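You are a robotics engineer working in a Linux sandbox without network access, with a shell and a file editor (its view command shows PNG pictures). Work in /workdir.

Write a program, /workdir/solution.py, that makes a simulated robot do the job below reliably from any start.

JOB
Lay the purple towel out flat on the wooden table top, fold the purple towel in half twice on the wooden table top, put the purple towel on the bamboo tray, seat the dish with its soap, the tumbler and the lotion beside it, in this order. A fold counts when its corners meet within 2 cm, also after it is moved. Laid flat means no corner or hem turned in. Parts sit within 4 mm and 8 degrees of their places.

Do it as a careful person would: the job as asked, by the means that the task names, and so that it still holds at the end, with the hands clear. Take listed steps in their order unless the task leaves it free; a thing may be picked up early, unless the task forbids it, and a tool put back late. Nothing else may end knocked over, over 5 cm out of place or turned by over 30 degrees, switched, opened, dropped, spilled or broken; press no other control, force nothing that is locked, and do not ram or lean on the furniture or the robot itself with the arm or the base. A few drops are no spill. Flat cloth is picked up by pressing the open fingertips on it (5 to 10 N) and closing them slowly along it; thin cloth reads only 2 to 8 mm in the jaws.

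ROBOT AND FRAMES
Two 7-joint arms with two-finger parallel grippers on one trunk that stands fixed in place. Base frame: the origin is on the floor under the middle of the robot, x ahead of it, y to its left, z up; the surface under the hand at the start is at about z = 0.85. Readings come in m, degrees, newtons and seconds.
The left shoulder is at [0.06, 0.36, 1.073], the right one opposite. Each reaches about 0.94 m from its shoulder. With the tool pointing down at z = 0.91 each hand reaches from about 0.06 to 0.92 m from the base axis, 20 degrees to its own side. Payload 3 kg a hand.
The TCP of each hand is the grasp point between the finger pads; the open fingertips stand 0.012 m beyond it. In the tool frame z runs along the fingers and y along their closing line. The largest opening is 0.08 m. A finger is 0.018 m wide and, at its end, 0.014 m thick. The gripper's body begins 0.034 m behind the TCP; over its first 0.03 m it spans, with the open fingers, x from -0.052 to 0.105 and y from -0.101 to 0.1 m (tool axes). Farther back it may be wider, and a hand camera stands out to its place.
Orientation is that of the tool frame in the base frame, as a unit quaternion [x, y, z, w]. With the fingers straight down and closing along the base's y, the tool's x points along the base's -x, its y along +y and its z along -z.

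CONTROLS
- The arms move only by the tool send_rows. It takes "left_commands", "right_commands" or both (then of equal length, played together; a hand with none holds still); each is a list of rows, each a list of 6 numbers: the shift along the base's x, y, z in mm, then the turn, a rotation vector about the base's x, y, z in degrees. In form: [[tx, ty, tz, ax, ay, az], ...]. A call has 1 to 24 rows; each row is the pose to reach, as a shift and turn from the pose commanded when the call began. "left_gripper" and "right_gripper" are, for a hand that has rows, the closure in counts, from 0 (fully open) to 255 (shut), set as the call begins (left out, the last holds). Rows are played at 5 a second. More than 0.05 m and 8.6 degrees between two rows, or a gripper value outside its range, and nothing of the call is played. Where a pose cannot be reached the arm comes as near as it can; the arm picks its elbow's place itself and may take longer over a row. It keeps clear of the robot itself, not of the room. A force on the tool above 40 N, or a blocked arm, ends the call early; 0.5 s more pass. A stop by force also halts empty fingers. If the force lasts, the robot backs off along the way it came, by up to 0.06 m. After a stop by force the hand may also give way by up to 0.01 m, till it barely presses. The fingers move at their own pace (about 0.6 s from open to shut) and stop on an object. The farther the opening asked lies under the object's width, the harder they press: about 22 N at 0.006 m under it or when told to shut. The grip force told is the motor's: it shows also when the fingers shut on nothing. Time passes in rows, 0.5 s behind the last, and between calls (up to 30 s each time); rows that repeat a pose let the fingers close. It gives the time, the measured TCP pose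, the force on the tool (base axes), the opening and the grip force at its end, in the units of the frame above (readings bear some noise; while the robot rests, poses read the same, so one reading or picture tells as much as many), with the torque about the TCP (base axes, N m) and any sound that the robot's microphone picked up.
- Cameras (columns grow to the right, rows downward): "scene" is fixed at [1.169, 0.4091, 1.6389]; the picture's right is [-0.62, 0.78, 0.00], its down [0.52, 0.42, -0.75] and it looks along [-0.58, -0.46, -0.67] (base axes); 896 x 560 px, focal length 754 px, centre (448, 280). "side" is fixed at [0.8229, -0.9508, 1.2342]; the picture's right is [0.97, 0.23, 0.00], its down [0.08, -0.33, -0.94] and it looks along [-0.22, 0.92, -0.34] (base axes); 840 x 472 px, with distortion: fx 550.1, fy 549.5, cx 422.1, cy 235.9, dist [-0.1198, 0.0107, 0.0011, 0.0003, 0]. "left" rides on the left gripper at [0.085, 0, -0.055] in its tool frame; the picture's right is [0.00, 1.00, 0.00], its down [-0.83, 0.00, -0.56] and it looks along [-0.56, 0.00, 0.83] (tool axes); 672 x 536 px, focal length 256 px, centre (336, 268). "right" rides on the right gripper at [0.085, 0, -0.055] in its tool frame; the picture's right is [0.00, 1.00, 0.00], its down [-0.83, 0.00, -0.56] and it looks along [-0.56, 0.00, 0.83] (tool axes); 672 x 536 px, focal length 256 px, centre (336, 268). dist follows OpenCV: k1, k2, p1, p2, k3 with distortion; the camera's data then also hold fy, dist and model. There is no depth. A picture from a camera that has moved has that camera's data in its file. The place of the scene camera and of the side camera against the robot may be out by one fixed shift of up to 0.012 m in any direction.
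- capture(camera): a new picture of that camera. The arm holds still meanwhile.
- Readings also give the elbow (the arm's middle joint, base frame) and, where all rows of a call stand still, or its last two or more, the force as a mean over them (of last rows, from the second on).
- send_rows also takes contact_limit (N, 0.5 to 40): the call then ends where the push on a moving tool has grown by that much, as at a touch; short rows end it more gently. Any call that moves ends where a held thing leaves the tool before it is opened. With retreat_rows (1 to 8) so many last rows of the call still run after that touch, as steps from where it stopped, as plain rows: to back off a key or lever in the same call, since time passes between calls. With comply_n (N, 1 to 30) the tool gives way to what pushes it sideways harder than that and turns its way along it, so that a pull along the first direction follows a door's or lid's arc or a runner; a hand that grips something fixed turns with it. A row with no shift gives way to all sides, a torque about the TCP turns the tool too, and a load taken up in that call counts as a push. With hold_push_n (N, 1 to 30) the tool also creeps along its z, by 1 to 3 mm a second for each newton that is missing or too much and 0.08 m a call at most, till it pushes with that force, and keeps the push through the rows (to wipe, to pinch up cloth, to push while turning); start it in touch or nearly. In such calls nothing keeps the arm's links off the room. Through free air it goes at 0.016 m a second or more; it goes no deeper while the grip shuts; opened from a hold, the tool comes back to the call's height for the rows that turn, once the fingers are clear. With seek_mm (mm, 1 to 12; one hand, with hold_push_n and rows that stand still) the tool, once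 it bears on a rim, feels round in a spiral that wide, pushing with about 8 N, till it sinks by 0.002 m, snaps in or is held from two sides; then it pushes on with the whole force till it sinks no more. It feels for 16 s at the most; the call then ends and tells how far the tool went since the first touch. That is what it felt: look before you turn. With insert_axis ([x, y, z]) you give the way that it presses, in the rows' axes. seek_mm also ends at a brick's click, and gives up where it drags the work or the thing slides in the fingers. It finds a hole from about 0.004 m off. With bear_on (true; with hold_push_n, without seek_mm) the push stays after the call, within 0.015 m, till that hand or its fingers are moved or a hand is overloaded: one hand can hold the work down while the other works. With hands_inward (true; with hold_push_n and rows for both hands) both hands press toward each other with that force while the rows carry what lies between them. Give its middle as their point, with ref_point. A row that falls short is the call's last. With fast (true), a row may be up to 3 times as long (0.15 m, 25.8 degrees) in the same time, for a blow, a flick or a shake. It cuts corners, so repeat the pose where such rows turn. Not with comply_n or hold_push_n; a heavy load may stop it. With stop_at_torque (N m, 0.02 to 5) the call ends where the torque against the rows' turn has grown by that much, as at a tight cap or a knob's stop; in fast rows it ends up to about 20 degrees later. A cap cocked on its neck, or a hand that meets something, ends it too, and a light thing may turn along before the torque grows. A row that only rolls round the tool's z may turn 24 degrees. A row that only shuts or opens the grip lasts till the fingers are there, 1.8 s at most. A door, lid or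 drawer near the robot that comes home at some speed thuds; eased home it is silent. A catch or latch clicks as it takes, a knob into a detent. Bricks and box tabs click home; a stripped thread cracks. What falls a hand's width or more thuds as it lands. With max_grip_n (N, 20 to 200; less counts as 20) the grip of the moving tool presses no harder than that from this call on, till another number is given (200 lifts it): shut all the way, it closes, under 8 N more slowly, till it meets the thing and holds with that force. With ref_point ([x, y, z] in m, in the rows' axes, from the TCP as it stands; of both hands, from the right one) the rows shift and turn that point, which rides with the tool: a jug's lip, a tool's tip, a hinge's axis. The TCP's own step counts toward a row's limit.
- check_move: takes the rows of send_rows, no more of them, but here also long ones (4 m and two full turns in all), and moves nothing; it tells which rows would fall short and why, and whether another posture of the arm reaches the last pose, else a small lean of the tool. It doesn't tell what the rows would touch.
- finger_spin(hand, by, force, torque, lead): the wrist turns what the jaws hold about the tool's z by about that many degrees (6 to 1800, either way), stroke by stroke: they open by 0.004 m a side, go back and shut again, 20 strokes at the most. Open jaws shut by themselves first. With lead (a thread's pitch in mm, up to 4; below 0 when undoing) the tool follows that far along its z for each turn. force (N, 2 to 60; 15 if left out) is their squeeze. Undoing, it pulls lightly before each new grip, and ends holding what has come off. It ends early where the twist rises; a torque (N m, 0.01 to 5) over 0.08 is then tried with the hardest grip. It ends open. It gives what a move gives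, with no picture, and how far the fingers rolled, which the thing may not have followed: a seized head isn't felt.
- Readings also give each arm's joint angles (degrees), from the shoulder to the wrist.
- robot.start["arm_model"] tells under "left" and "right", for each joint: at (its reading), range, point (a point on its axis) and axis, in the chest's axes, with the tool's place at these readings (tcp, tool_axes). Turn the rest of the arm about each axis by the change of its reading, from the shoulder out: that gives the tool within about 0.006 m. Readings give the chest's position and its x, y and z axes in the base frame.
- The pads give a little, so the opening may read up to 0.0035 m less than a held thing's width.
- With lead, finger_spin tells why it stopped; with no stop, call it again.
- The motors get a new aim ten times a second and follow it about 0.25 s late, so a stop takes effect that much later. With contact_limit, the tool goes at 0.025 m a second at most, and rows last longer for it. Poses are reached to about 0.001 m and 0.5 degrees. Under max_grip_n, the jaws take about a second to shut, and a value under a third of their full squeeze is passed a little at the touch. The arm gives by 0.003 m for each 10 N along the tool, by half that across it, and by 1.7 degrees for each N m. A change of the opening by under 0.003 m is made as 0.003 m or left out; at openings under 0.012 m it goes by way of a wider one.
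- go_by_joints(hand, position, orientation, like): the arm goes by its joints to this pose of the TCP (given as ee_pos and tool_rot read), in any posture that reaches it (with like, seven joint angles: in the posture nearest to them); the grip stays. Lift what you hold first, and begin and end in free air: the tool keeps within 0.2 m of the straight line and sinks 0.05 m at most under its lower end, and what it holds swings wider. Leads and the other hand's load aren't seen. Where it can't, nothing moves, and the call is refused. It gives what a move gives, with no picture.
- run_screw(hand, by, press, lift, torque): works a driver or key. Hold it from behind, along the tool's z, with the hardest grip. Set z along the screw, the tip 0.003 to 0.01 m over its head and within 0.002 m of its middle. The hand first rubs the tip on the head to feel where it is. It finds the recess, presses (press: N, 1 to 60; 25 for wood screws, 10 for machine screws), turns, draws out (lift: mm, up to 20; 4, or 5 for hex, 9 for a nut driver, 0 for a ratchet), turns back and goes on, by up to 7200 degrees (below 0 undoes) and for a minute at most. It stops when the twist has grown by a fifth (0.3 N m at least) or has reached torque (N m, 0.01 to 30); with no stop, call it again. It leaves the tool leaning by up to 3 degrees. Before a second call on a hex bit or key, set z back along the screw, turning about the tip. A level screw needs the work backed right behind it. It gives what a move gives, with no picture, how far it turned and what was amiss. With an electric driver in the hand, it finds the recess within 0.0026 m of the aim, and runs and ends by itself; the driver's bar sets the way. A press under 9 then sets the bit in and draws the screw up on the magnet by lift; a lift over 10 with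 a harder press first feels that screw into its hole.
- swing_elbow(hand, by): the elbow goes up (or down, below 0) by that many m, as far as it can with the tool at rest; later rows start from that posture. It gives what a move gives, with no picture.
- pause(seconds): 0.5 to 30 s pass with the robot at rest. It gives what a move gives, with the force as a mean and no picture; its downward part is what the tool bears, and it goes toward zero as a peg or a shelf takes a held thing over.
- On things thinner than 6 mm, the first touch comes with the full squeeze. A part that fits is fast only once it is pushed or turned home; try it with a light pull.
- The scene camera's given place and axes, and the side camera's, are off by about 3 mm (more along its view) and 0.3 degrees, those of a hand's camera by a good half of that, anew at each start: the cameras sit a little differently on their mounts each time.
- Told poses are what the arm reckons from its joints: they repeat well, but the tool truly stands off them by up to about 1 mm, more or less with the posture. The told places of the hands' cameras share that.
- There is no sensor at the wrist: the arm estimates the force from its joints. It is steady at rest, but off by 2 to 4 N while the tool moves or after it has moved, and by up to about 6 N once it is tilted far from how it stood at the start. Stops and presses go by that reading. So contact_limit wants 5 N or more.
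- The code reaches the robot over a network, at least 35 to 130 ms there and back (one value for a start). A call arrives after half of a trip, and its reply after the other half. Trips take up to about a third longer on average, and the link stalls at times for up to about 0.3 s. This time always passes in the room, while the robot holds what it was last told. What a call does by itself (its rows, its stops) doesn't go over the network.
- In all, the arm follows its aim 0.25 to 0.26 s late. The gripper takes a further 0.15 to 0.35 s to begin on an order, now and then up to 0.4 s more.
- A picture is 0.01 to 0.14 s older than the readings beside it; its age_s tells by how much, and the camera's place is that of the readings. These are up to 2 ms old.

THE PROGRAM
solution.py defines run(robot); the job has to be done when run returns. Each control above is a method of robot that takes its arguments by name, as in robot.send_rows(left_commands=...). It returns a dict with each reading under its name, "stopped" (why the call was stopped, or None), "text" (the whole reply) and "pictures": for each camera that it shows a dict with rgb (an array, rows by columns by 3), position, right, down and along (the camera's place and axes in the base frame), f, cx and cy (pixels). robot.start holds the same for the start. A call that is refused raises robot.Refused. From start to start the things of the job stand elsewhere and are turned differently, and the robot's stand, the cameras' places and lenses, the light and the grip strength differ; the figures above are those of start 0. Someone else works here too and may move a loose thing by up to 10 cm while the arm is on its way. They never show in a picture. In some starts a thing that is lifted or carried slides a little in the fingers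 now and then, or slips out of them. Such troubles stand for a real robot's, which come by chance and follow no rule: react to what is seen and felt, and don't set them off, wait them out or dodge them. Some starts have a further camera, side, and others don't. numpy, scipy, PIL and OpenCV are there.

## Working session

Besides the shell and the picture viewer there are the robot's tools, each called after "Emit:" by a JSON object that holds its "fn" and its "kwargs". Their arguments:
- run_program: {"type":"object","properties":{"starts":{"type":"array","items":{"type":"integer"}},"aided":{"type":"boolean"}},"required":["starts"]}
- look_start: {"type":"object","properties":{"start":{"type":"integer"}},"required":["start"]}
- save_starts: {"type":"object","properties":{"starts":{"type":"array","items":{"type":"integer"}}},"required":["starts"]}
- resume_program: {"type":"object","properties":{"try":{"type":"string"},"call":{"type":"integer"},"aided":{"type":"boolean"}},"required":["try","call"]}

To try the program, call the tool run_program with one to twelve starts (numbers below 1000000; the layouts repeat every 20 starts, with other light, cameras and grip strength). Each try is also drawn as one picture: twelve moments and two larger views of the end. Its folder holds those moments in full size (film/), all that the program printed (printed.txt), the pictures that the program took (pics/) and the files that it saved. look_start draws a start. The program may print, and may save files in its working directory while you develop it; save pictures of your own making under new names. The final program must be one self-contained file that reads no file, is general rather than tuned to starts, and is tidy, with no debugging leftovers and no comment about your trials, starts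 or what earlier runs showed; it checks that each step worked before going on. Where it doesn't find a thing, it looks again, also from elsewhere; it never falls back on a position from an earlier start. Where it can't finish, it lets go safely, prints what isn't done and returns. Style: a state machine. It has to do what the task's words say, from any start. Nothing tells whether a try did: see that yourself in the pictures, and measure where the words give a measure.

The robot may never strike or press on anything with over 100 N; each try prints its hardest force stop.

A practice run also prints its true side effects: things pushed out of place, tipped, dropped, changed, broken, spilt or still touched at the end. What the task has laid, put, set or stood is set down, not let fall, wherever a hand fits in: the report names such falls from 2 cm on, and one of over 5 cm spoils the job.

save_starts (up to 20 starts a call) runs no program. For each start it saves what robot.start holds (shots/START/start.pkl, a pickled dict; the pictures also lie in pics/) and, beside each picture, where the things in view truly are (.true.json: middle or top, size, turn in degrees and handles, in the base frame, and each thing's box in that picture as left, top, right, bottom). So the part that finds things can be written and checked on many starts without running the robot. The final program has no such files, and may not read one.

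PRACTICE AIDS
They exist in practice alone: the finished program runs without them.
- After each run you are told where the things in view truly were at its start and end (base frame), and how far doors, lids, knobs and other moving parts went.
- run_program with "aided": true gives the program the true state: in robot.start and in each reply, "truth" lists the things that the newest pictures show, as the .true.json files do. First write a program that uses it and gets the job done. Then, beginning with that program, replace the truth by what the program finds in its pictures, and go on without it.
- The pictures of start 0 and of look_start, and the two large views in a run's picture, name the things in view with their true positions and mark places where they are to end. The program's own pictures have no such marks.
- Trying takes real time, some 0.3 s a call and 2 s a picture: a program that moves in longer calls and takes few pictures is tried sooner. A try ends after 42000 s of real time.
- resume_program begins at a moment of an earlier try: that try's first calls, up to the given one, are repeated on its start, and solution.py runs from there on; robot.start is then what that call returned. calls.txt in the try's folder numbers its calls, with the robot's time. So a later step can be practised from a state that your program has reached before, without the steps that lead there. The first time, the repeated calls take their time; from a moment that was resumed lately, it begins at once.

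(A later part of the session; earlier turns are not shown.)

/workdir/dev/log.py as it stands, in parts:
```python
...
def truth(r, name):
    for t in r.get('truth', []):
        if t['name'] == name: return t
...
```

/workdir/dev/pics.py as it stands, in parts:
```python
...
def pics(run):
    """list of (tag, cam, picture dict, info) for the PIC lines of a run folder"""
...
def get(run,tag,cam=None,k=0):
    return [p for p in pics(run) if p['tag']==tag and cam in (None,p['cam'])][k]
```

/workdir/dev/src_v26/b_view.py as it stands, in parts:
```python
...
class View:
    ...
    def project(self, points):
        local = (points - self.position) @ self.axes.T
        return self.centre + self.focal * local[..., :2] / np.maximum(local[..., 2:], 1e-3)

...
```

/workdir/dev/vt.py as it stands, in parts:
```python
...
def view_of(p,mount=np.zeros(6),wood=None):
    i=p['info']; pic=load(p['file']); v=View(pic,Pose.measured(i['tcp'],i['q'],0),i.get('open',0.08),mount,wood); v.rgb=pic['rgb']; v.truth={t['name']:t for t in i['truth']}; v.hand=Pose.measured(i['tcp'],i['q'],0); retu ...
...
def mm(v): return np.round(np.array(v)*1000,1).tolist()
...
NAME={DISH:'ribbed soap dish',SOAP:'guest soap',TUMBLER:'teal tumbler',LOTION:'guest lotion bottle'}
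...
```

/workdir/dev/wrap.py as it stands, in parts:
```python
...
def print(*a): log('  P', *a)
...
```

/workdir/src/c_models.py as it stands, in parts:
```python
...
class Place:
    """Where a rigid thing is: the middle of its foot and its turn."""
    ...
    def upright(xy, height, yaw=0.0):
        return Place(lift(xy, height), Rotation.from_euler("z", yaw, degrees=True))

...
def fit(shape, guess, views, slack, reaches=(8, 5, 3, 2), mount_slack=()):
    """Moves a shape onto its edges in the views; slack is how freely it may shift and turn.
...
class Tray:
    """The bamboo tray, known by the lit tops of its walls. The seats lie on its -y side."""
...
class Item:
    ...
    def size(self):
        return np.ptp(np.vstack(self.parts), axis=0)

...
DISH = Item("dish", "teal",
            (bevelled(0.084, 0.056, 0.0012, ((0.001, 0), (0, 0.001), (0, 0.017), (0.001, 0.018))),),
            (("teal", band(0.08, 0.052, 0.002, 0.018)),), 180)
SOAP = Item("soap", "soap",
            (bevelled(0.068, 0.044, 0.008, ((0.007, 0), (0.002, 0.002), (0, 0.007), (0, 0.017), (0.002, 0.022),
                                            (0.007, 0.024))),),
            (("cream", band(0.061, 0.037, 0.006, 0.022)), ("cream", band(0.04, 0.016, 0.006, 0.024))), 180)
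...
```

View /workdir/runs/033_start126/film.png

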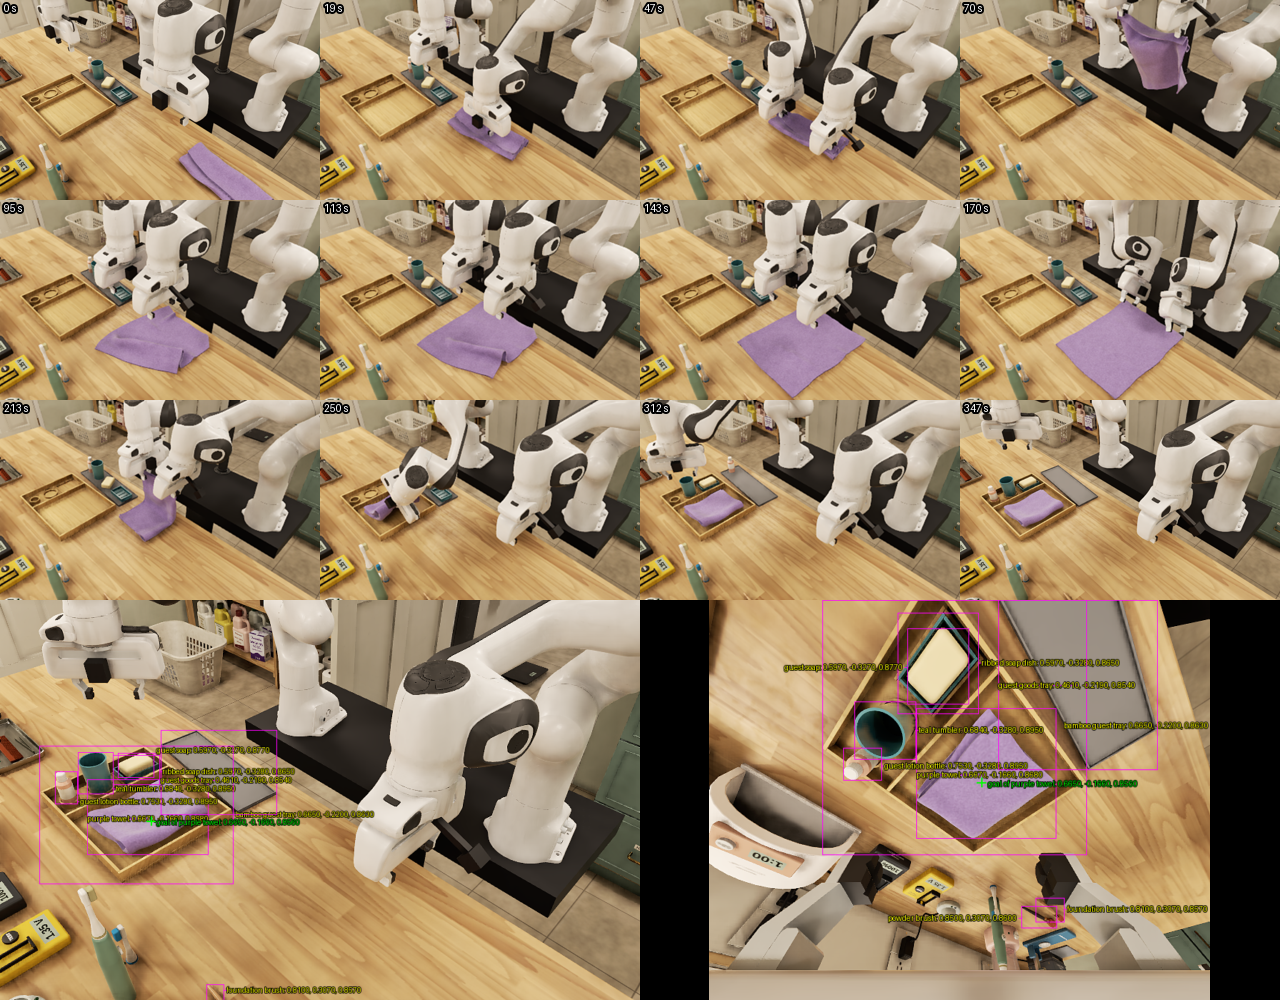

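```bash
cd /workdir && cat dev/pics.py dev/vt.py | head -80; grep '^PIC' runs/033_start130/log.txt | cut -c1-50 | tail -32; cat src/b_view.py
```

```text
import json,glob,os,cv2,numpy as np
def pics(run):
    """list of (tag, cam, picture dict, info) for the PIC lines of a run folder"""
    files=[f for f in sorted(glob.glob(f'runs/{run}/pics/*.png')) if not os.path.basename(f).startswith('000_')]
    out=[]; k=0
    for l in open(f'runs/{run}/log.txt'):
        if not l.startswith('PIC '): continue
        head=l[:l.index('{')].split(); info=json.loads(l[l.index('{'):])
        if len(head)>4 and head[-2]=='open': info['open']=float(head[-1]); head=head[:-2]
        out.append(dict(tag=' '.join(head[2:-1]),cam=head[-1],file=files[k],info=info)); k+=1
    return out
def load(f):
    j=json.load(open(f.replace('.png','.json'))); j={k:(np.array(v) if isinstance(v,list) else v) for k,v in j.items()}; j['rgb']=cv2.imread(f)[:,:,::-1].copy(); return j
def tr(p,name):
    for t in p['info']['truth']:
        if t['name']==name: return t
def get(run,tag,cam=None,k=0):
    return [p for p in pics(run) if p['tag']==tag and cam in (None,p['cam'])][k]
import sys,json,glob,pickle; sys.path.insert(0,'/workdir/dev')
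from pics import *; from mont import mont
for _f in sorted(glob.glob('/workdir/src/[a-f]_*.py')): exec(compile(open(_f).read(),_f,'exec'))
def view_of(p,mount=np.zeros(6),wood=None):
    i=p['info']; pic=load(p['file']); v=View(pic,Pose.measured(i['tcp'],i['q'],0),i.get('open',0.08),mount,wood); v.rgb=pic['rgb']; v.truth={t['name']:t for t in i['truth']}; v.hand=Pose.measured(i['tcp'],i['q'],0); return v
def start_view(s,h):
    st=pickle.load(open(f'/workdir/shots/{s}/start.pkl','rb')); v=View(st['pictures'][h],Pose.measured(st[h+'_ee_pos'],st[h+'_tool_rot'],0),0.08,np.zeros(6),None); v.rgb=st['pictures'][h]['rgb']; v.truth={}
    for f in glob.glob(f'/workdir/shots/{s}/pics/*.true.json'):
        j=json.load(open(f))
        for t in (j if isinstance(j,list) else j.get('things',[])): v.truth[t['name']]=t
    return v
SHOTS=sorted(int(d.split('/')[-1]) for d in glob.glob('/workdir/shots/*'))
def mm(v): return np.round(np.array(v)*1000,1).tolist()
def draw(v,shape,place,col=(0,0,255),z=1,im=None):
    if im is None: im=cv2.resize(v.rgb[:,:,::-1],None,fx=z,fy=z,interpolation=cv2.INTER_CUBIC)
    P,_=shape.outline(place,v)
    for q in v.project(place.of(P)): cv2.circle(im,(int((q[0]*z-.5)*16),int((q[1]*z-.5)*16)),12,col,-1,cv2.LINE_AA,4)
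    return im
NAME={DISH:'ribbed soap dish',SOAP:'guest soap',TUMBLER:'teal tumbler',LOTION:'guest lotion bottle'}
def true_place(v,it):
    t=v.truth.get(NAME[it]); return t and Place.upright(t['centre'][:2],t['centre'][2]-.85-it.size[2]/2,t['yaw']+90)
MOUNT={0:[-1.1,0.2,3.3,1.1,0.7,-1.0],2:[0.9,2.0,-2.9,-1.8,4.1,0.5],5:[-0.1,0.3,-1.3,-1.3,-2.4,-1.6],8:[-1.5,0.1,1.2,-3.8,3.3,-0.8],12:[-0.8,0.5,-2.9,-1.1,-2.5,-0.5],13:[-0.2,0.6,3.9,-2.3,-0.9,1.1],17:[-1.4,-1.0,-0.3,1.1,-2.8,2.1],18:[0.5,0.8,-2.3,-2.3,0.9,0.8]}
PIC 24 fold_twice left open 0.0304 {"tcp": [0.4777
PIC 25 fold_twice left open 0.0798 {"tcp": [0.5468
PIC 26 fold_twice right open 0.0798 {"tcp": [0.547
PIC 27 fold_twice left open 0.0046 {"tcp": [0.4867
PIC 28 fold_twice right open 0.0046 {"tcp": [0.487
PIC 29 fold_twice left open 0.0798 {"tcp": [0.5428
PIC 30 fold_twice right open 0.0798 {"tcp": [0.544
PIC 31 draw_packet right open 0.0798 {"tcp": [0.55
PIC 32 draw_packet right open 0.0798 {"tcp": [0.46
PIC 33 carry_towel right open 0.0087 {"tcp": [0.71
PIC 34 check_bay right open 0.0802 {"tcp": [0.7163
PIC 35 find_item right open 0.0802 {"tcp": [0.5582
PIC 36 take_item right open 0.0760 {"tcp": [0.5114
PIC 37 put_item right open 0.0555 {"tcp": [0.6477,
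PIC 38 put_item right open 0.0551 {"tcp": [0.6479,
PIC 39 check_seat right open 0.0802 {"tcp": [0.687
PIC 40 find_item right open 0.0802 {"tcp": [0.5568
PIC 41 take_item right open 0.0638 {"tcp": [0.5081
PIC 42 put_item right open 0.0433 {"tcp": [0.6506,
PIC 43 put_item right open 0.0433 {"tcp": [0.6495,
PIC 44 put_item right open 0.0433 {"tcp": [0.649, 
PIC 45 put_item right open 0.0433 {"tcp": [0.6494,
PIC 46 check_seat right open 0.0802 {"tcp": [0.690
PIC 47 find_item right open 0.0802 {"tcp": [0.5568
PIC 48 take_item right open 0.0760 {"tcp": [0.5025
PIC 49 put_item right open 0.0551 {"tcp": [0.7354,
PIC 50 check_seat right open 0.0802 {"tcp": [0.754
PIC 51 find_item right open 0.0802 {"tcp": [0.5576
PIC 52 take_item right open 0.0502 {"tcp": [0.4968
PIC 53 find_item right open 0.0802 {"tcp": [0.5583
PIC 54 check_seat right open 0.0802 {"tcp": [0.843
PIC 55 review right open 0.0802 {"tcp": [0.6867, -


# ---------------------------------------------------------------- pictures

def lift(xy, height):
    """Points on a level at this height over the table."""
    xy = np.asarray(xy, float)
    return np.concatenate([xy, np.full((*xy.shape[:-1], 1), TABLE_Z + height)], -1)


def box(xs, ys, zs):
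    return np.array([(x, y, z) for x in xs for y in ys for z in zs], float)


def ramp(values, zero, one):
    return np.clip((values - zero) / (one - zero), 0, 1)


def sample(image, pixels):
    """The image between its pixels; zero outside it."""
    places = [pixels[..., 1] - 0.5, pixels[..., 0] - 0.5]
    return ndimage.map_coordinates(image, places, order=1)


@dataclass(frozen=True)
class Grid:
    """Square cells over a patch of the table; rows run along x and columns along y."""
    low: np.ndarray
    high: np.ndarray
    cell: float

    def points(self, height):
        xs, ys = (np.arange(a, b, self.cell) for a, b in zip(self.low, self.high))
        return lift(np.stack(np.meshgrid(xs, ys, indexing="ij"), -1), height)

    def xy(self, cells):
        return self.low + self.cell * np.asarray(cells)


class View:
    """A picture of a hand's camera, with how much each pixel looks like each material."""

    def __init__(self, picture, hand_pose, opening, mount, wood):
        self.told_position = np.asarray(picture["position"], float)
        self.told_axes = np.array([picture["right"], picture["down"], picture["along"]], float)
        self.focal, self.centre = picture["f"], vec(picture["cx"], picture["cy"])
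        self.remount(mount)
        self.clear = self.beside_hand(picture["rgb"].shape[:2], hand_pose, opening)
        self.colour = cv2.GaussianBlur(picture["rgb"].astype(np.float32), (0, 0), 0.7)
        colour = np.log(self.colour + 4)
        channels = np.array([colour[..., 0] - colour[..., 1], colour[..., 2] - colour[..., 1], colour[..., 1]])
        self.wood = self.find_wood(channels) if wood is None else wood
        self.looks = self.materials(*(channels - self.wood[:, None, None]))

    def remount(self, mount):
        """Corrects the told camera by a shift and a turn in its own axes."""
        self.position = self.told_position + mount[:3] @ self.told_axes
        self.axes = Rotation.from_rotvec(mount[3:]).as_matrix() @ self.told_axes

    def project(self, points):
        local = (points - self.position) @ self.axes.T
        return self.centre + self.focal * local[..., :2] / np.maximum(local[..., 2:], 1e-3)

    def at(self, material, points):
        return sample(self.looks[material], self.project(points))

    def sees(self, points):
        return sample(self.clear, self.project(points)) > 0.99

    def beside_hand(self, size, hand_pose, opening):
        parts = [box((-0.028, 0.024), (-0.1, 0.1), (-0.036, -0.05))]
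        for side in (-1, 1):
            parts.append(np.vstack([
                box((-0.009, 0.009), side * (opening / 2 + vec(-0.001, 0.015)), (0.0115,)),
                box((-0.01, 0.011), side * (opening / 2 + vec(-0.001, 0.03)), (-0.034,))]))
        clear = np.ones(size, np.float32)
        for part in parts:
            pixels = self.project(hand_pose.point + hand_pose.rotation.apply(part))
            cv2.fillConvexPoly(clear, cv2.convexHull(pixels.astype(np.int32)), 0)
        return clear

    def find_wood(self, channels):
        """The colour of the table top, in a picture that shows much of it."""
        red, blue, _ = channels
        wood = (red > 0.08) & (red < 0.5) & (blue < -0.27) & (self.clear > 0)
        return np.median(channels[:, wood if wood.mean() > 0.02 else self.clear > 0], axis=1)

    @staticmethod
    def materials(red, blue, light):
        """The channels are logarithms, relative to the wood: red and blue over green, and green."""
        teal = ramp(red, -0.24, -0.42)
        peach = (ramp(blue + red, 0.08, 0.16) * ramp(red, -0.09, -0.04)
                 * ramp(blue, 0.04, 0.1) * ramp(blue, 0.45, 0.35))
        pale = ramp(red, -0.05, -0.08) * ramp(light, -0.15, 0.05) * ramp(blue + red, 0.36, 0.28) * (1 - teal)
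        return {
            "light": light,
            "warmth": red - blue,
            "wood": ramp(blue - red - 0.5 * np.maximum(light, -0.3), 0.28, 0.18),
            "purple": ramp(np.minimum(0.95 * blue, blue + 1.2 * red), 0.22, 0.42),
            "teal": np.maximum(teal, ramp(light, -1.8, -2.4) * ramp(red, 0.0, -0.15)),
            "cream": pale * ramp(blue - red + 0.25 * light, 0.1, 0.17) * ramp(blue - 0.3 * light, 0.27, 0.21),
            "soap": (ramp(red + 0.42 * blue, 0.02, -0.02) * ramp(blue - 0.3 * np.maximum(light, 0), 0.24, 0.16)
                     * ramp(light, -1.0, -0.6) * (1 - teal)),
            "white": pale * ramp(blue, 0.2, 0.27),
            "peach": peach,
            "lotion": np.maximum(peach, pale * ramp(blue, 0.04, 0.12))}
```

```bash
cd /workdir && cat src/c_models.py
```

```text
# ---------------------------------------------------------------- rigid things

@dataclass(frozen=True)
class Place:
    """Where a rigid thing is: the middle of its foot and its turn."""
    origin: np.ndarray
    turn: Rotation

    @staticmethod
    def upright(xy, height, yaw=0.0):
        return Place(lift(xy, height), Rotation.from_euler("z", yaw, degrees=True))

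    @property
    def xy(self):
        return self.origin[:2]

    @property
    def height(self):
        return self.origin[2] - TABLE_Z

    @property
    def yaw(self):
        return bearing(self.turn.apply([1, 0, 0]))

    @property
    def tilt(self):
        return math.degrees(math.acos(min(1.0, self.turn.apply([0, 0, 1])[2])))

    def of(self, points):
        return self.origin + np.asarray(points) @ self.turn.as_matrix().T

    def nudged(self, by):
        return Place(self.of(by[:3]), self.turn * Rotation.from_rotvec(by[3:]))


def circle(radius, z, centre=(0.0, 0.0)):
    return np.array([[*(centre + radius * heading(angle)), z] for angle in range(0, 360, 10)])


def rectangle(size, z, centre=(0.0, 0.0)):
    return np.array([[*(centre + vec(*size) * corner / 2), z] for corner in ((1, 1), (-1, 1), (-1, -1), (1, -1))])


def rounded(length, width, radius, z):
    return np.array([[*(vec(x * (length / 2 - radius), y * (width / 2 - radius)) + radius * heading(start + a)), z]
                     for x, y, start in ((1, 1, 0), (-1, 1, 90), (-1, -1, 180), (1, -1, 270))
                     for a in (0, 30, 60, 90)])


def along_loop(corners, spacing, measure=None):
    """Evenly spaced points on a closed polygon, each with the number of its side."""
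    measure = corners if measure is None else measure
    lengths = np.linalg.norm(np.roll(measure, -1, 0) - measure, axis=1)
    ends = np.cumsum(lengths)
    run = np.arange(spacing / 2, ends[-1], spacing)
    side = np.searchsorted(ends, run)
    share = 1 - (ends[side] - run) / lengths[side]
    return corners[side] + (np.roll(corners, -1, 0) - corners)[side] * share[:, None], side


def outward(tangents):
    return np.c_[tangents[:, 1], -tangents[:, 0]] / np.linalg.norm(tangents, axis=1, keepdims=True)


PROFILE_STEP = 0.5


def falls(values):
    return values[:, :-2] - values[:, 2:]


def find_edges(shape, place, view, reach):
    """Outline points of a shape, their normals in the picture, the edge's pixel and its clearness."""
    points, normals = shape.outline(place, view)
    pixels = view.project(place.of(points))
    steps = np.arange(-reach - 1, reach + 1.01, PROFILE_STEP)
    across = pixels[:, None] + normals[:, None] * steps[None, :, None]
    contrast = shape.contrast(view, across, fine=reach < 4)
    steps = steps[1:-1]
    best = 1 + np.argmax((contrast * np.exp(-0.5 * (steps / reach) ** 2))[:, 1:-1], axis=1)
    before, peak, after = (contrast[np.arange(len(points)), best + k] for k in (-1, 0, 1))
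    between = np.clip(0.5 * (before - after) / np.minimum(before - 2 * peak + after, -1e-9), -1, 1)
    offsets = steps[best] + PROFILE_STEP * between
    seen = sample(view.clear, across).min(axis=1) > 0.99
    clearness = np.clip(peak, 0, 1) * (peak >= 0.97 * np.maximum(before, after))
    return points[seen], normals[seen], (pixels + normals * offsets[:, None])[seen], clearness[seen]


def misses(place, view, edges):
    points, normals, pixels, _ = edges
    return np.sum((view.project(place.of(points)) - pixels) * normals, axis=1)


def fit(shape, guess, views, slack, reaches=(8, 5, 3, 2), mount_slack=()):
    """Moves a shape onto its edges in the views; slack is how freely it may shift and turn.

    With mount_slack the camera's seat on the hand is fitted as well.
    Gives the place, the share of the outline that met an edge, and the mount.
    """
    scale = vec(*slack, *mount_slack)
    state = np.zeros(len(scale))

    def placed(state):
        if len(mount_slack):
            for view in views:
                view.remount((state * scale)[6:])
        return guess.nudged((state * scale)[:6])

    def residuals(state):
        place = placed(state)
        parts = [np.sqrt(weight) * misses(place, view, found) for view, found, weight in zip(views, edges, weights)]
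        return np.concatenate([*parts, state])

    for reach in reaches:
        edges = [find_edges(shape, placed(state), view, reach) for view in views]
        for tolerance in (reach, reach / 2.5, reach / 4):
            place = placed(state)
            weights = [found[3] / (1 + (misses(place, view, found) / tolerance) ** 2) ** 2
                       for view, found in zip(views, edges)]
            now = residuals(state)
            slopes = np.array([(residuals(state + 1e-3 * k) - now) / 1e-3 for k in np.eye(len(state))]).T
            state = state - np.linalg.solve(slopes.T @ slopes, slopes.T @ now)
    place = placed(state)
    met = np.concatenate([(abs(misses(place, view, found)) < 1.3) & (found[3] > 0.2)
                          for view, found in zip(views, edges)])
    return place, met.sum() / max(len(met), 30), (state * scale)[6:]


def on_level(slide=0.02, turn=0.3, rise=1e-5):
    return slide, slide, rise, 1e-5, 1e-5, turn


class Tray:
    """The bamboo tray, known by the lit tops of its walls. The seats lie on its -y side."""
    SIZE = vec(0.25, 0.33)
    WALL, HEIGHT, FLOOR = 0.006, 0.026, 0.006
    DIVIDER_Y = -0.055
    BAY, BAY_SIZE = vec(0.0, 0.0535), vec(0.238, 0.211)
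    DISH_SEAT, TUMBLER_SEAT, LOTION_SEAT = vec(-0.068, -0.108), vec(0.019, -0.108), vec(0.088, -0.108)

    def __init__(self):
        inside = self.SIZE - 2 * self.WALL
        self.walls = [rectangle(self.SIZE, self.HEIGHT), rectangle(inside, self.HEIGHT)[::-1],
                      rectangle((inside[0], self.WALL), self.HEIGHT, (0, self.DIVIDER_Y))]
        seats = [rectangle((0.095, 0.067), 0.012, self.DISH_SEAT), rectangle((0.087, 0.059), 0.012, self.DISH_SEAT)[::-1],
                 circle(0.03, 0.014, self.TUMBLER_SEAT), circle(0.026, 0.014, self.TUMBLER_SEAT)[::-1],
                 circle(0.02, 0.02, self.LOTION_SEAT), circle(0.016, 0.02, self.LOTION_SEAT)[::-1]]
        points, tangents = [], []
        for loops, spacing in ((self.walls, 0.008), (seats, 0.004)):
            for loop in loops:
                on_loop, side = along_loop(loop, spacing)
                points.append(on_loop)
                tangents.append((np.roll(loop, -1, 0) - loop)[side])
        self.points, tangents = np.vstack(points), np.vstack(tangents)
        self.tangents = tangents / np.linalg.norm(tangents, axis=1, keepdims=True)

    def outline(self, place, view):
        ahead = view.project(place.of(self.points + 0.001 * self.tangents))
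        return self.points, outward(view.project(place.of(self.points)) - ahead + 1e-9)

    def contrast(self, view, across, fine):
        green = sample(view.colour[..., 1], across)
        covered = np.maximum(sample(view.looks["purple"], across), sample(view.looks["teal"], across))
        return falls(green) / (0.12 * green.max(axis=1, keepdims=True) + 5) * (covered.max(axis=1, keepdims=True) < 0.5)

    def search(self, view, grid):
        """The best match of thin bright lines to the walls, anywhere on the grid."""
        points = grid.points(self.HEIGHT)
        lines = cv2.morphologyEx(view.at("light", points), cv2.MORPH_TOPHAT, np.ones((7, 7), np.uint8))
        lines = (np.minimum(lines, 0.25) * view.at("wood", points) * view.sees(points)).astype(np.float32)
        middle = np.vstack([along_loop(rectangle(self.SIZE - self.WALL, 0), grid.cell)[0],
                            along_loop(rectangle((self.SIZE[0], 1e-4), 0, (0, self.DIVIDER_Y)), 2 * grid.cell)[0]])
        half = round(0.22 / grid.cell)
        best = (-1.0, None)
        for yaw in range(-30, 31, 2):
            pattern = np.zeros((2 * half + 1,) * 2, np.float32)
            cells = np.round(Place.upright((0, 0), 0, yaw).of(middle)[:, :2] / grid.cell).astype(int) + half
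            pattern[cells[:, 0], cells[:, 1]] = 1 / len(cells)
            pattern = cv2.GaussianBlur(pattern, (0, 0), 0.8) - cv2.GaussianBlur(pattern, (0, 0), 5)
            match = cv2.filter2D(lines, -1, pattern, borderType=cv2.BORDER_CONSTANT)
            if match.max() > best[0]:
                best = (match.max(), Place.upright(grid.xy(np.unravel_index(match.argmax(), match.shape)), 0, yaw))
        return best[1]


TRAY = Tray()


@dataclass(frozen=True, eq=False)
class Item:
    """One of the goods, long side along x: convex parts from the top down, and marks that show its materials."""
    name: str
    material: str
    parts: tuple
    marks: tuple
    period: int  # The turn after which it looks the same; 0 if it is round.

    @property
    def is_round(self):
        return self.period == 0

    @property
    def size(self):
        return np.ptp(np.vstack(self.parts), axis=0)

    def slack(self, slide, turn, rise):
        """How freely a fit may move it. A toppled item may rest on a rim with one end."""
        return slide, slide, rise, 1e-5, 0.15 if self.period == 360 else 1e-5, 1e-5 if self.is_round else turn

    def outline(self, place, view):
        points, normals, covers = [], [], []
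        for part in self.parts:
            pixels = view.project(place.of(part)).astype(np.float32)
            hull = cv2.convexHull(pixels, returnPoints=False)[:, 0]
            spacing = max(2.0, cv2.arcLength(pixels[hull], True) / 120)
            on_hull, side = along_loop(part[hull], spacing, pixels[hull])
            shown = [all(cv2.pointPolygonTest(cover, pixel.tolist(), True) < -2 for cover in covers)
                     for pixel in view.project(place.of(on_hull))]
            points.append(on_hull[shown])
            normals.append(outward((np.roll(pixels[hull], -1, 0) - pixels[hull])[side])[shown])
            covers.append(pixels[hull])
        return np.vstack(points), np.vstack(normals)

    def contrast(self, view, across, fine):
        like = sample(view.looks[self.material], across)
        change = np.linalg.norm([falls(sample(view.colour[..., k], across)) for k in range(3)], axis=0)
        ends = ndimage.maximum_filter1d(np.maximum(falls(like), 0), 3, axis=1)
        return change / (change + 15) * (np.minimum(2.5 * ends, 1) + (0.4 if fine else 0.2))

    def likeness(self, view, origins, yaw):
        """For each foot point: how well the marks show there and the surroundings differ."""
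        turn = Rotation.from_euler("z", yaw, degrees=True)
        shown = [view.at(material, origins[:, None] + turn.apply(points)).mean(axis=1)
                 for material, points in self.marks]
        material, rim = self.marks[0]
        away = outward(np.roll(rim, -1, 0) - np.roll(rim, 1, 0))
        around = rim + 0.008 * np.c_[away, np.zeros(len(rim))]
        spill = view.at(material, origins[:, None] + turn.apply(around)).mean(axis=1)
        return np.prod(shown, axis=0) * (1 - 0.7 * spill)

    def search(self, view, grid, height, taken):
        """Likely places on the grid, the best first."""
        shows = cv2.blur(view.at(self.marks[0][0], grid.points(height + self.size[2])), (5, 5)) > 0.3
        origins = grid.points(height)[shows & view.sees(grid.points(height + self.size[2]))]
        for xy in taken:
            origins = origins[np.linalg.norm(origins[:, :2] - xy, axis=1) > 0.042]
        if not len(origins):
            return []
        yaws = list(range(0, self.period, 15)) or [0]
        scores = np.array([self.likeness(view, origins, yaw) for yaw in yaws])
        places = []
        while len(places) < 3 and scores.max() > 0.15:
            turn, spot = np.unravel_index(scores.argmax(), scores.shape)
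            places.append(Place.upright(origins[spot, :2], height, yaws[turn]))
            scores[:, np.linalg.norm(origins - origins[spot], axis=1) < 0.02] = 0
        return places


def band(length, width, radius, z):
    return along_loop(rounded(length, width, radius, z), 0.008)[0]


def bevelled(length, width, radius, levels):
    return np.vstack([rounded(length - 2 * inset, width - 2 * inset, radius - inset, z) for inset, z in levels])


def turned(levels):
    return np.vstack([circle(radius, z) for radius, z in levels])


DISH = Item("dish", "teal",
            (bevelled(0.084, 0.056, 0.0012, ((0.001, 0), (0, 0.001), (0, 0.017), (0.001, 0.018))),),
            (("teal", band(0.08, 0.052, 0.002, 0.018)),), 180)
SOAP = Item("soap", "soap",
            (bevelled(0.068, 0.044, 0.008, ((0.007, 0), (0.002, 0.002), (0, 0.007), (0, 0.017), (0.002, 0.022),
                                            (0.007, 0.024))),),
            (("cream", band(0.061, 0.037, 0.006, 0.022)), ("cream", band(0.04, 0.016, 0.006, 0.024))), 180)
TUMBLER = Item("tumbler", "teal", (turned(((0.0245, 0), (0.028, 0.078))),),
               (("teal", circle(0.026, 0.078)), ("teal", circle(0.014, 0.03))), 0)
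LOTION = Item("lotion", "lotion",
              (turned(((0.009, 0.063), (0.009, 0.077), (0.008, 0.078))),
               turned(((0.014, 0), (0.015, 0.002), (0.015, 0.058), (0.0095, 0.062)))),
              (("white", circle(0.0065, 0.078)), ("peach", circle(0.013, 0.058))), 0)
GOODS = (DISH, SOAP, TUMBLER, LOTION)
TOPPLED_GRIP = 0.05


def toppled(item, marks):
    """The item on its side, its foot toward x and the point where it is gripped over the origin."""
    parts = tuple(np.c_[TOPPLED_GRIP - part[:, 2], part[:, 1], part[:, 0] + item.size[0] / 2] for part in item.parts)
    return Item("toppled " + item.name, item.material, parts[::-1], marks, 360)


TOPPLED = {TUMBLER: toppled(TUMBLER, (("teal", band(0.07, 0.044, 0.004, 0.038) + [0.011, 0, 0]),)),
           LOTION: toppled(LOTION, (("lotion", band(0.05, 0.024, 0.004, 0.018) + [0.02, 0, 0]),
                                    ("white", circle(0.004, 0.018, (-0.02, 0)))))}


def locate(item, view, grid, taken=()):
    """How sure it is, and where the item is in this view or None. Other things stand at the spots that are taken."""
    best = (0.3, None)
    for guess in item.search(view, grid, 0.005, taken):
        place, met, _ = fit(item, guess, [view], item.slack(0.01, 0.2, 0.002))
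        score = met * math.sqrt(item.likeness(view, place.origin[None], place.yaw)[0])
        if score > best[0]:
            best = (score, place)
    return best


def held_place(item, view, expected):
    """Where the held item really is. It may have slid or swung in the fingers."""
    def tried(start):
        return fit(item, start, [view], (0.002, 0.0005, 0.003, 0.005, 0.04, 0.01), reaches=(3, 3, 2))[:2]

    place, met = tried(expected)
    if met > 0.8:
        return place, met
    middle = vec(0, 0, 0.75 * item.size[2])
    for ahead, down, swing in itertools.product((0, -0.004, 0.004), (0, 0.004, 0.008, 0.012), (0, -0.17, 0.17)):
        if ahead and swing:
            continue
        pivot = middle - Rotation.from_rotvec([0, swing, 0]).apply(middle)
        other, other_met = tried(expected.nudged(vec(*(pivot + [ahead, 0, -down]), 0, swing, 0)))
        if other_met > met + 0.08:
            place, met = other, other_met
    return place, met


def table_edge(view):
    """The x of the table's near edge: the first long step from the dull floor up to wood. None if not in view."""
    grid = Grid(view.position[:2] - [0.15, 0.3], view.position[:2] + [0.3, 0.3], 0.002)
    points = grid.points(0)
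    glow = view.at("light", points) + 2 * view.at("warmth", points)
    step = ndimage.gaussian_filter1d(glow, 1.5, axis=0, order=1) * np.roll(view.at("wood", points), -3, axis=0)
    known = ndimage.minimum_filter1d(view.sees(points), 11, axis=0, mode="constant")
    rows = np.array([np.percentile(row[seen], 35) if seen.sum() > 80 else 0 for row, seen in zip(step, known)])
    if rows.max() < 0.04:
        return None
    first = np.argmax(rows > max(0.04, 0.4 * rows.max()))
    return float(grid.low[0] + grid.cell * (first + rows[first:first + 5].argmax()))
```

```bash
cd /workdir && python - <<'E'
import sys; sys.path.insert(0,'dev')
from vt import *
r='033_start130'
ims=[]
for tag,k in (('put_item',0),('put_item',1),('check_seat',0),('check_seat',1)):
    p=get(r,tag,'right',k); v=view_of(p,np.array(p['info']['mount']))
    t=v.truth['ribbed soap dish']; print(tag,k,t['centre'],t['size'],t['yaw'],{x:t[x] for x in t if x not in('centre','size','yaw','name')}, p['info']['tcp'])
    c=v.project(np.array(t['centre']))
    x0,y0=int(c[0]-120),int(c[1]-100)
    ims.append(cv2.resize(v.rgb[max(y0,0):max(y0,0)+200,x0:x0+240,::-1],None,fx=3,fy=3,interpolation=cv2.INTER_CUBIC))
cv2.imwrite('/tmp/v.png',np.vstack([np.hstack(ims[:2]),np.hstack(ims[2:])]))
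E
```

```text
put_item 0 [0.647, -0.378, 0.879] [0.056, 0.084, 0.018] -90.0 {'tilt': 0, 'foot_top_z': [0.87, 0.888]} [0.6477, -0.3773, 0.8895]
put_item 1 [0.647, -0.379, 0.872] [0.056, 0.084, 0.018] -90.0 {'tilt': 6, 'foot_top_z': [0.86, 0.884]} [0.6479, -0.3773, 0.8892]
check_seat 0 [0.648, -0.379, 0.868] [0.056, 0.084, 0.018] -90.0 {'tilt': 6, 'foot_top_z': [0.856, 0.88]} [0.6874, -0.3773, 0.9853]
check_seat 1 [0.648, -0.379, 0.868] [0.056, 0.084, 0.018] -90.0 {'tilt': 6, 'foot_top_z': [0.856, 0.88]} [0.6906, -0.3792, 0.985]
```

View /tmp/v.png

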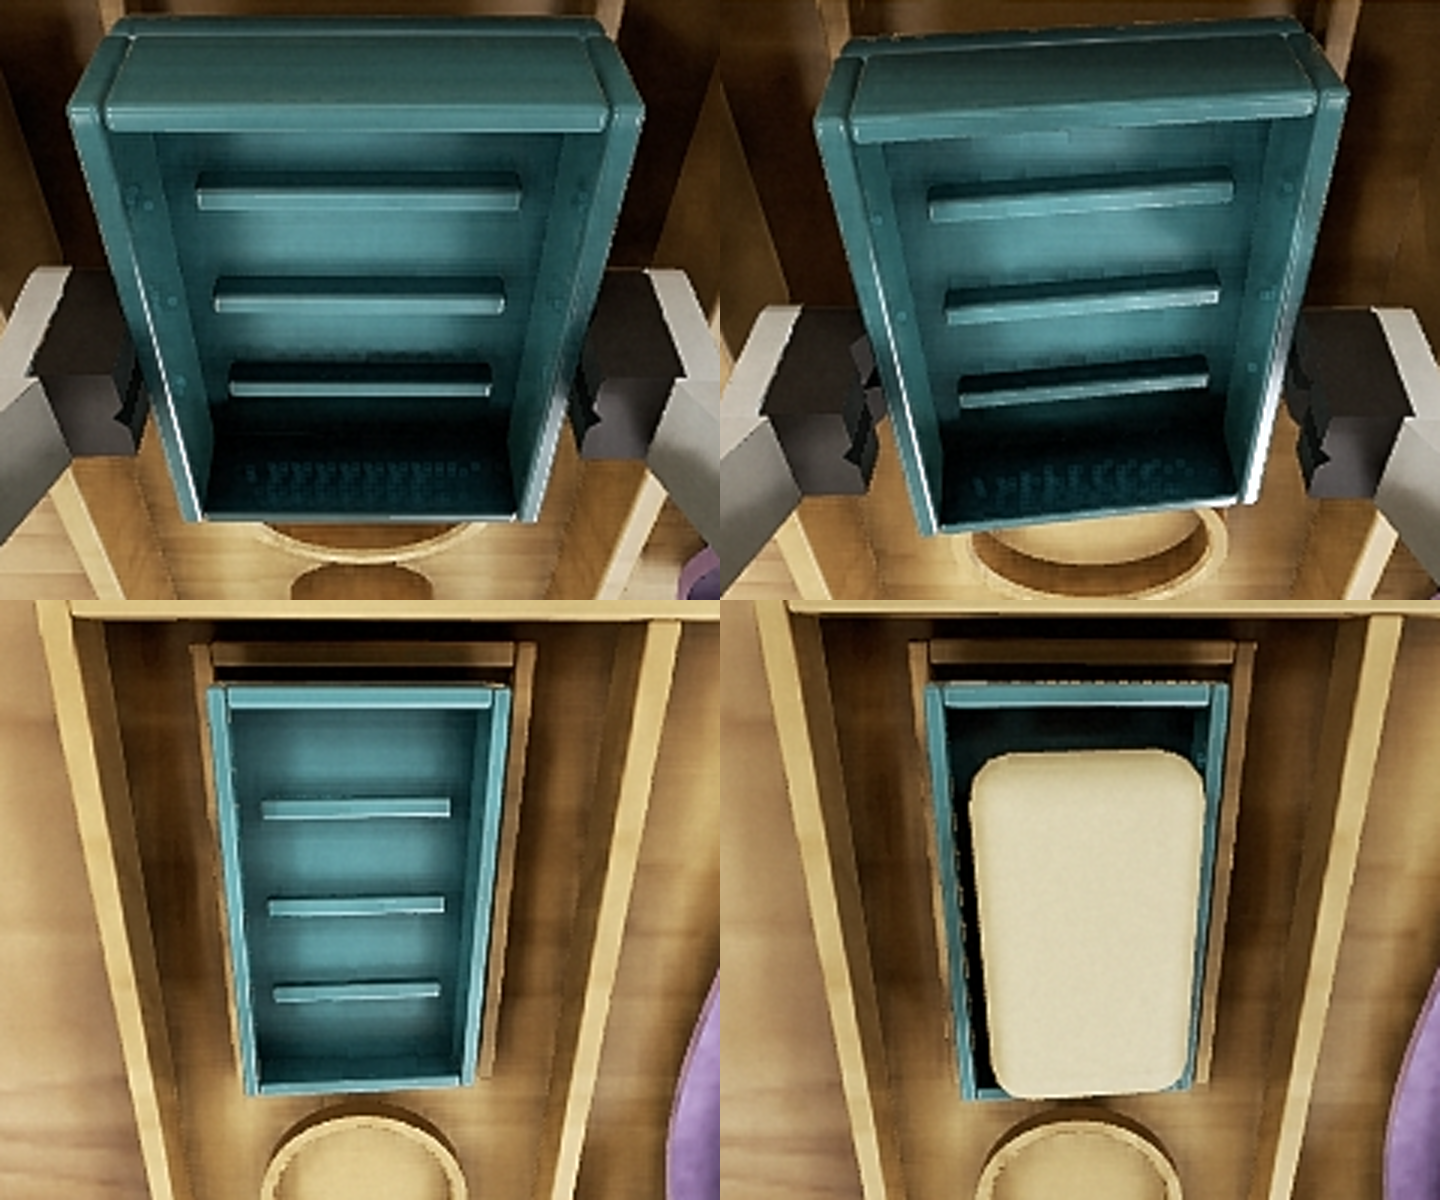

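```bash
cd /workdir && python - <<'E'
import sys; sys.path.insert(0,'dev')
from vt import *
for d in sorted(glob.glob('runs/02[6-9]*')+glob.glob('runs/033*')):
    r=os.path.basename(d)
    try: P=[p for p in pics(r) if p['tag']=='check_seat']
    except Exception as e: continue
    out=[]
    for p,it in zip(P[:2],(DISH,SOAP)):
        v=view_of(p,np.array(p['info']['mount']))
        t=v.truth.get(NAME[it]); tr_=v.truth.get('bamboo guest tray')
        if not t: continue
        seat=Place.upright(np.array(tr_['centre'][:2])+Tray.DISH_SEAT,Tray.FLOOR+(0.009 if it is SOAP else 0),0)
        pl,met,_=fit(it,seat,[v],(.004,.004,.002,.08,.08,.1),(4,3,2))
        out.append('%s met %.2f off %s tilt %.1f (true %s %s)'%(it.name,met,mm(pl.origin-seat.origin),pl.tilt,t['tilt'],mm(np.array(t['centre'])-seat.origin-[0,0,it.size[2]/2])))
    if out: print(r,' | '.join(out))
E
```

```text
029_start2 dish met 0.95 off [0.8, 0.2, -0.1] tilt 0.4 (true 0 [-137.0, 232.0, -1.0]) | soap met 0.99 off [2.0, 0.8, -8.3] tilt 2.1 (true 0 [1.0, 1.0, -9.0])
029_start8 dish met 0.93 off [-0.3, 1.1, 0.1] tilt 0.1 (true 0 [-132.0, 220.0, -1.0]) | soap met 1.00 off [1.5, -0.4, -7.7] tilt 0.6 (true 0 [1.0, -1.0, -9.0])
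033_start120 dish met 0.99 off [1.7, 2.0, 0.4] tilt 0.8 (true 0 [2.0, 1.0, 0.0]) | soap met 1.00 off [0.8, 3.2, 2.2] tilt 1.2 (true 0 [2.0, 2.0, 0.0])
033_start121 dish met 1.00 off [-0.4, 0.7, 0.6] tilt 0.1 (true 0 [-1.0, 0.0, 0.0]) | soap met 1.00 off [-0.9, 0.8, 2.7] tilt 1.6 (true 0 [0.0, 1.0, 0.0])
033_start122 dish met 0.99 off [0.7, 0.2, 0.7] tilt 0.5 (true 0 [0.0, 1.0, 0.0]) | soap met 1.00 off [1.5, 0.7, 1.4] tilt 0.5 (true 0 [1.0, 1.0, 0.0])
033_start123 dish met 1.00 off [-1.0, 0.5, 0.3] tilt 0.6 (true 0 [-1.0, 1.0, 0.0]) | soap met 1.00 off [-2.3, 1.1, 1.8] tilt 0.8 (true 0 [-1.0, 1.0, 0.0])
033_start125 dish met 0.97 off [0.5, -0.4, 0.3] tilt 2.4 (true 0 [-0.0, 0.0, 0.0]) | soap met 1.00 off [-1.3, -0.1, 1.5] tilt 0.4 (true 0 [-1.0, 0.0, 0.0])
033_start126 dish met 0.97 off [0.3, 0.6, 0.3] tilt 1.9 (true 0 [0.0, 0.0, 0.0]) | soap met 0.99 off [-0.5, 1.5, 1.3] tilt 0.3 (true 0 [0.0, 1.0, 0.0])
033_start127 dish met 0.90 off [-1.4, 1.5, 1.2] tilt 1.6 (true 0 [-1.0, 1.0, 0.0]) | soap met 1.00 off [-1.4, 1.9, 0.9] tilt 0.6 (true 0 [-1.0, 1.0, 0.0])
033_start130 dish met 0.77 off [0.3, -1.4, 1.3] tilt 0.6 (true 6 [1.0, -1.0, 3.0]) | soap met 0.52 off [0.9, 0.3, 1.5] tilt 0.2 (true 6 [4.0, 1.0, 3.0])
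033_start132 dish met 0.96 off [-0.1, 0.6, 0.4] tilt 1.8 (true 0 [0.0, 0.0, 0.0]) | soap met 1.00 off [-1.2, 0.6, 1.5] tilt 0.2 (true 0 [-1.0, 1.0, 0.0])
033_start134 dish met 0.95 off [1.0, 0.2, 0.4] tilt 1.4 (true 0 [-0.0, 0.0, 0.0]) | soap met 0.99 off [0.6, -0.7, 1.8] tilt 1.3 (true 0 [1.0, 0.0, 0.0])
033_start138 dish met 0.96 off [-1.2, 1.5, 0.5] tilt 1.8 (true 0 [0.0, 1.0, 0.0]) | soap met 1.00 off [-2.5, 2.5, 1.3] tilt 0.8 (true 0 [-1.0, 2.0, 0.0])
```

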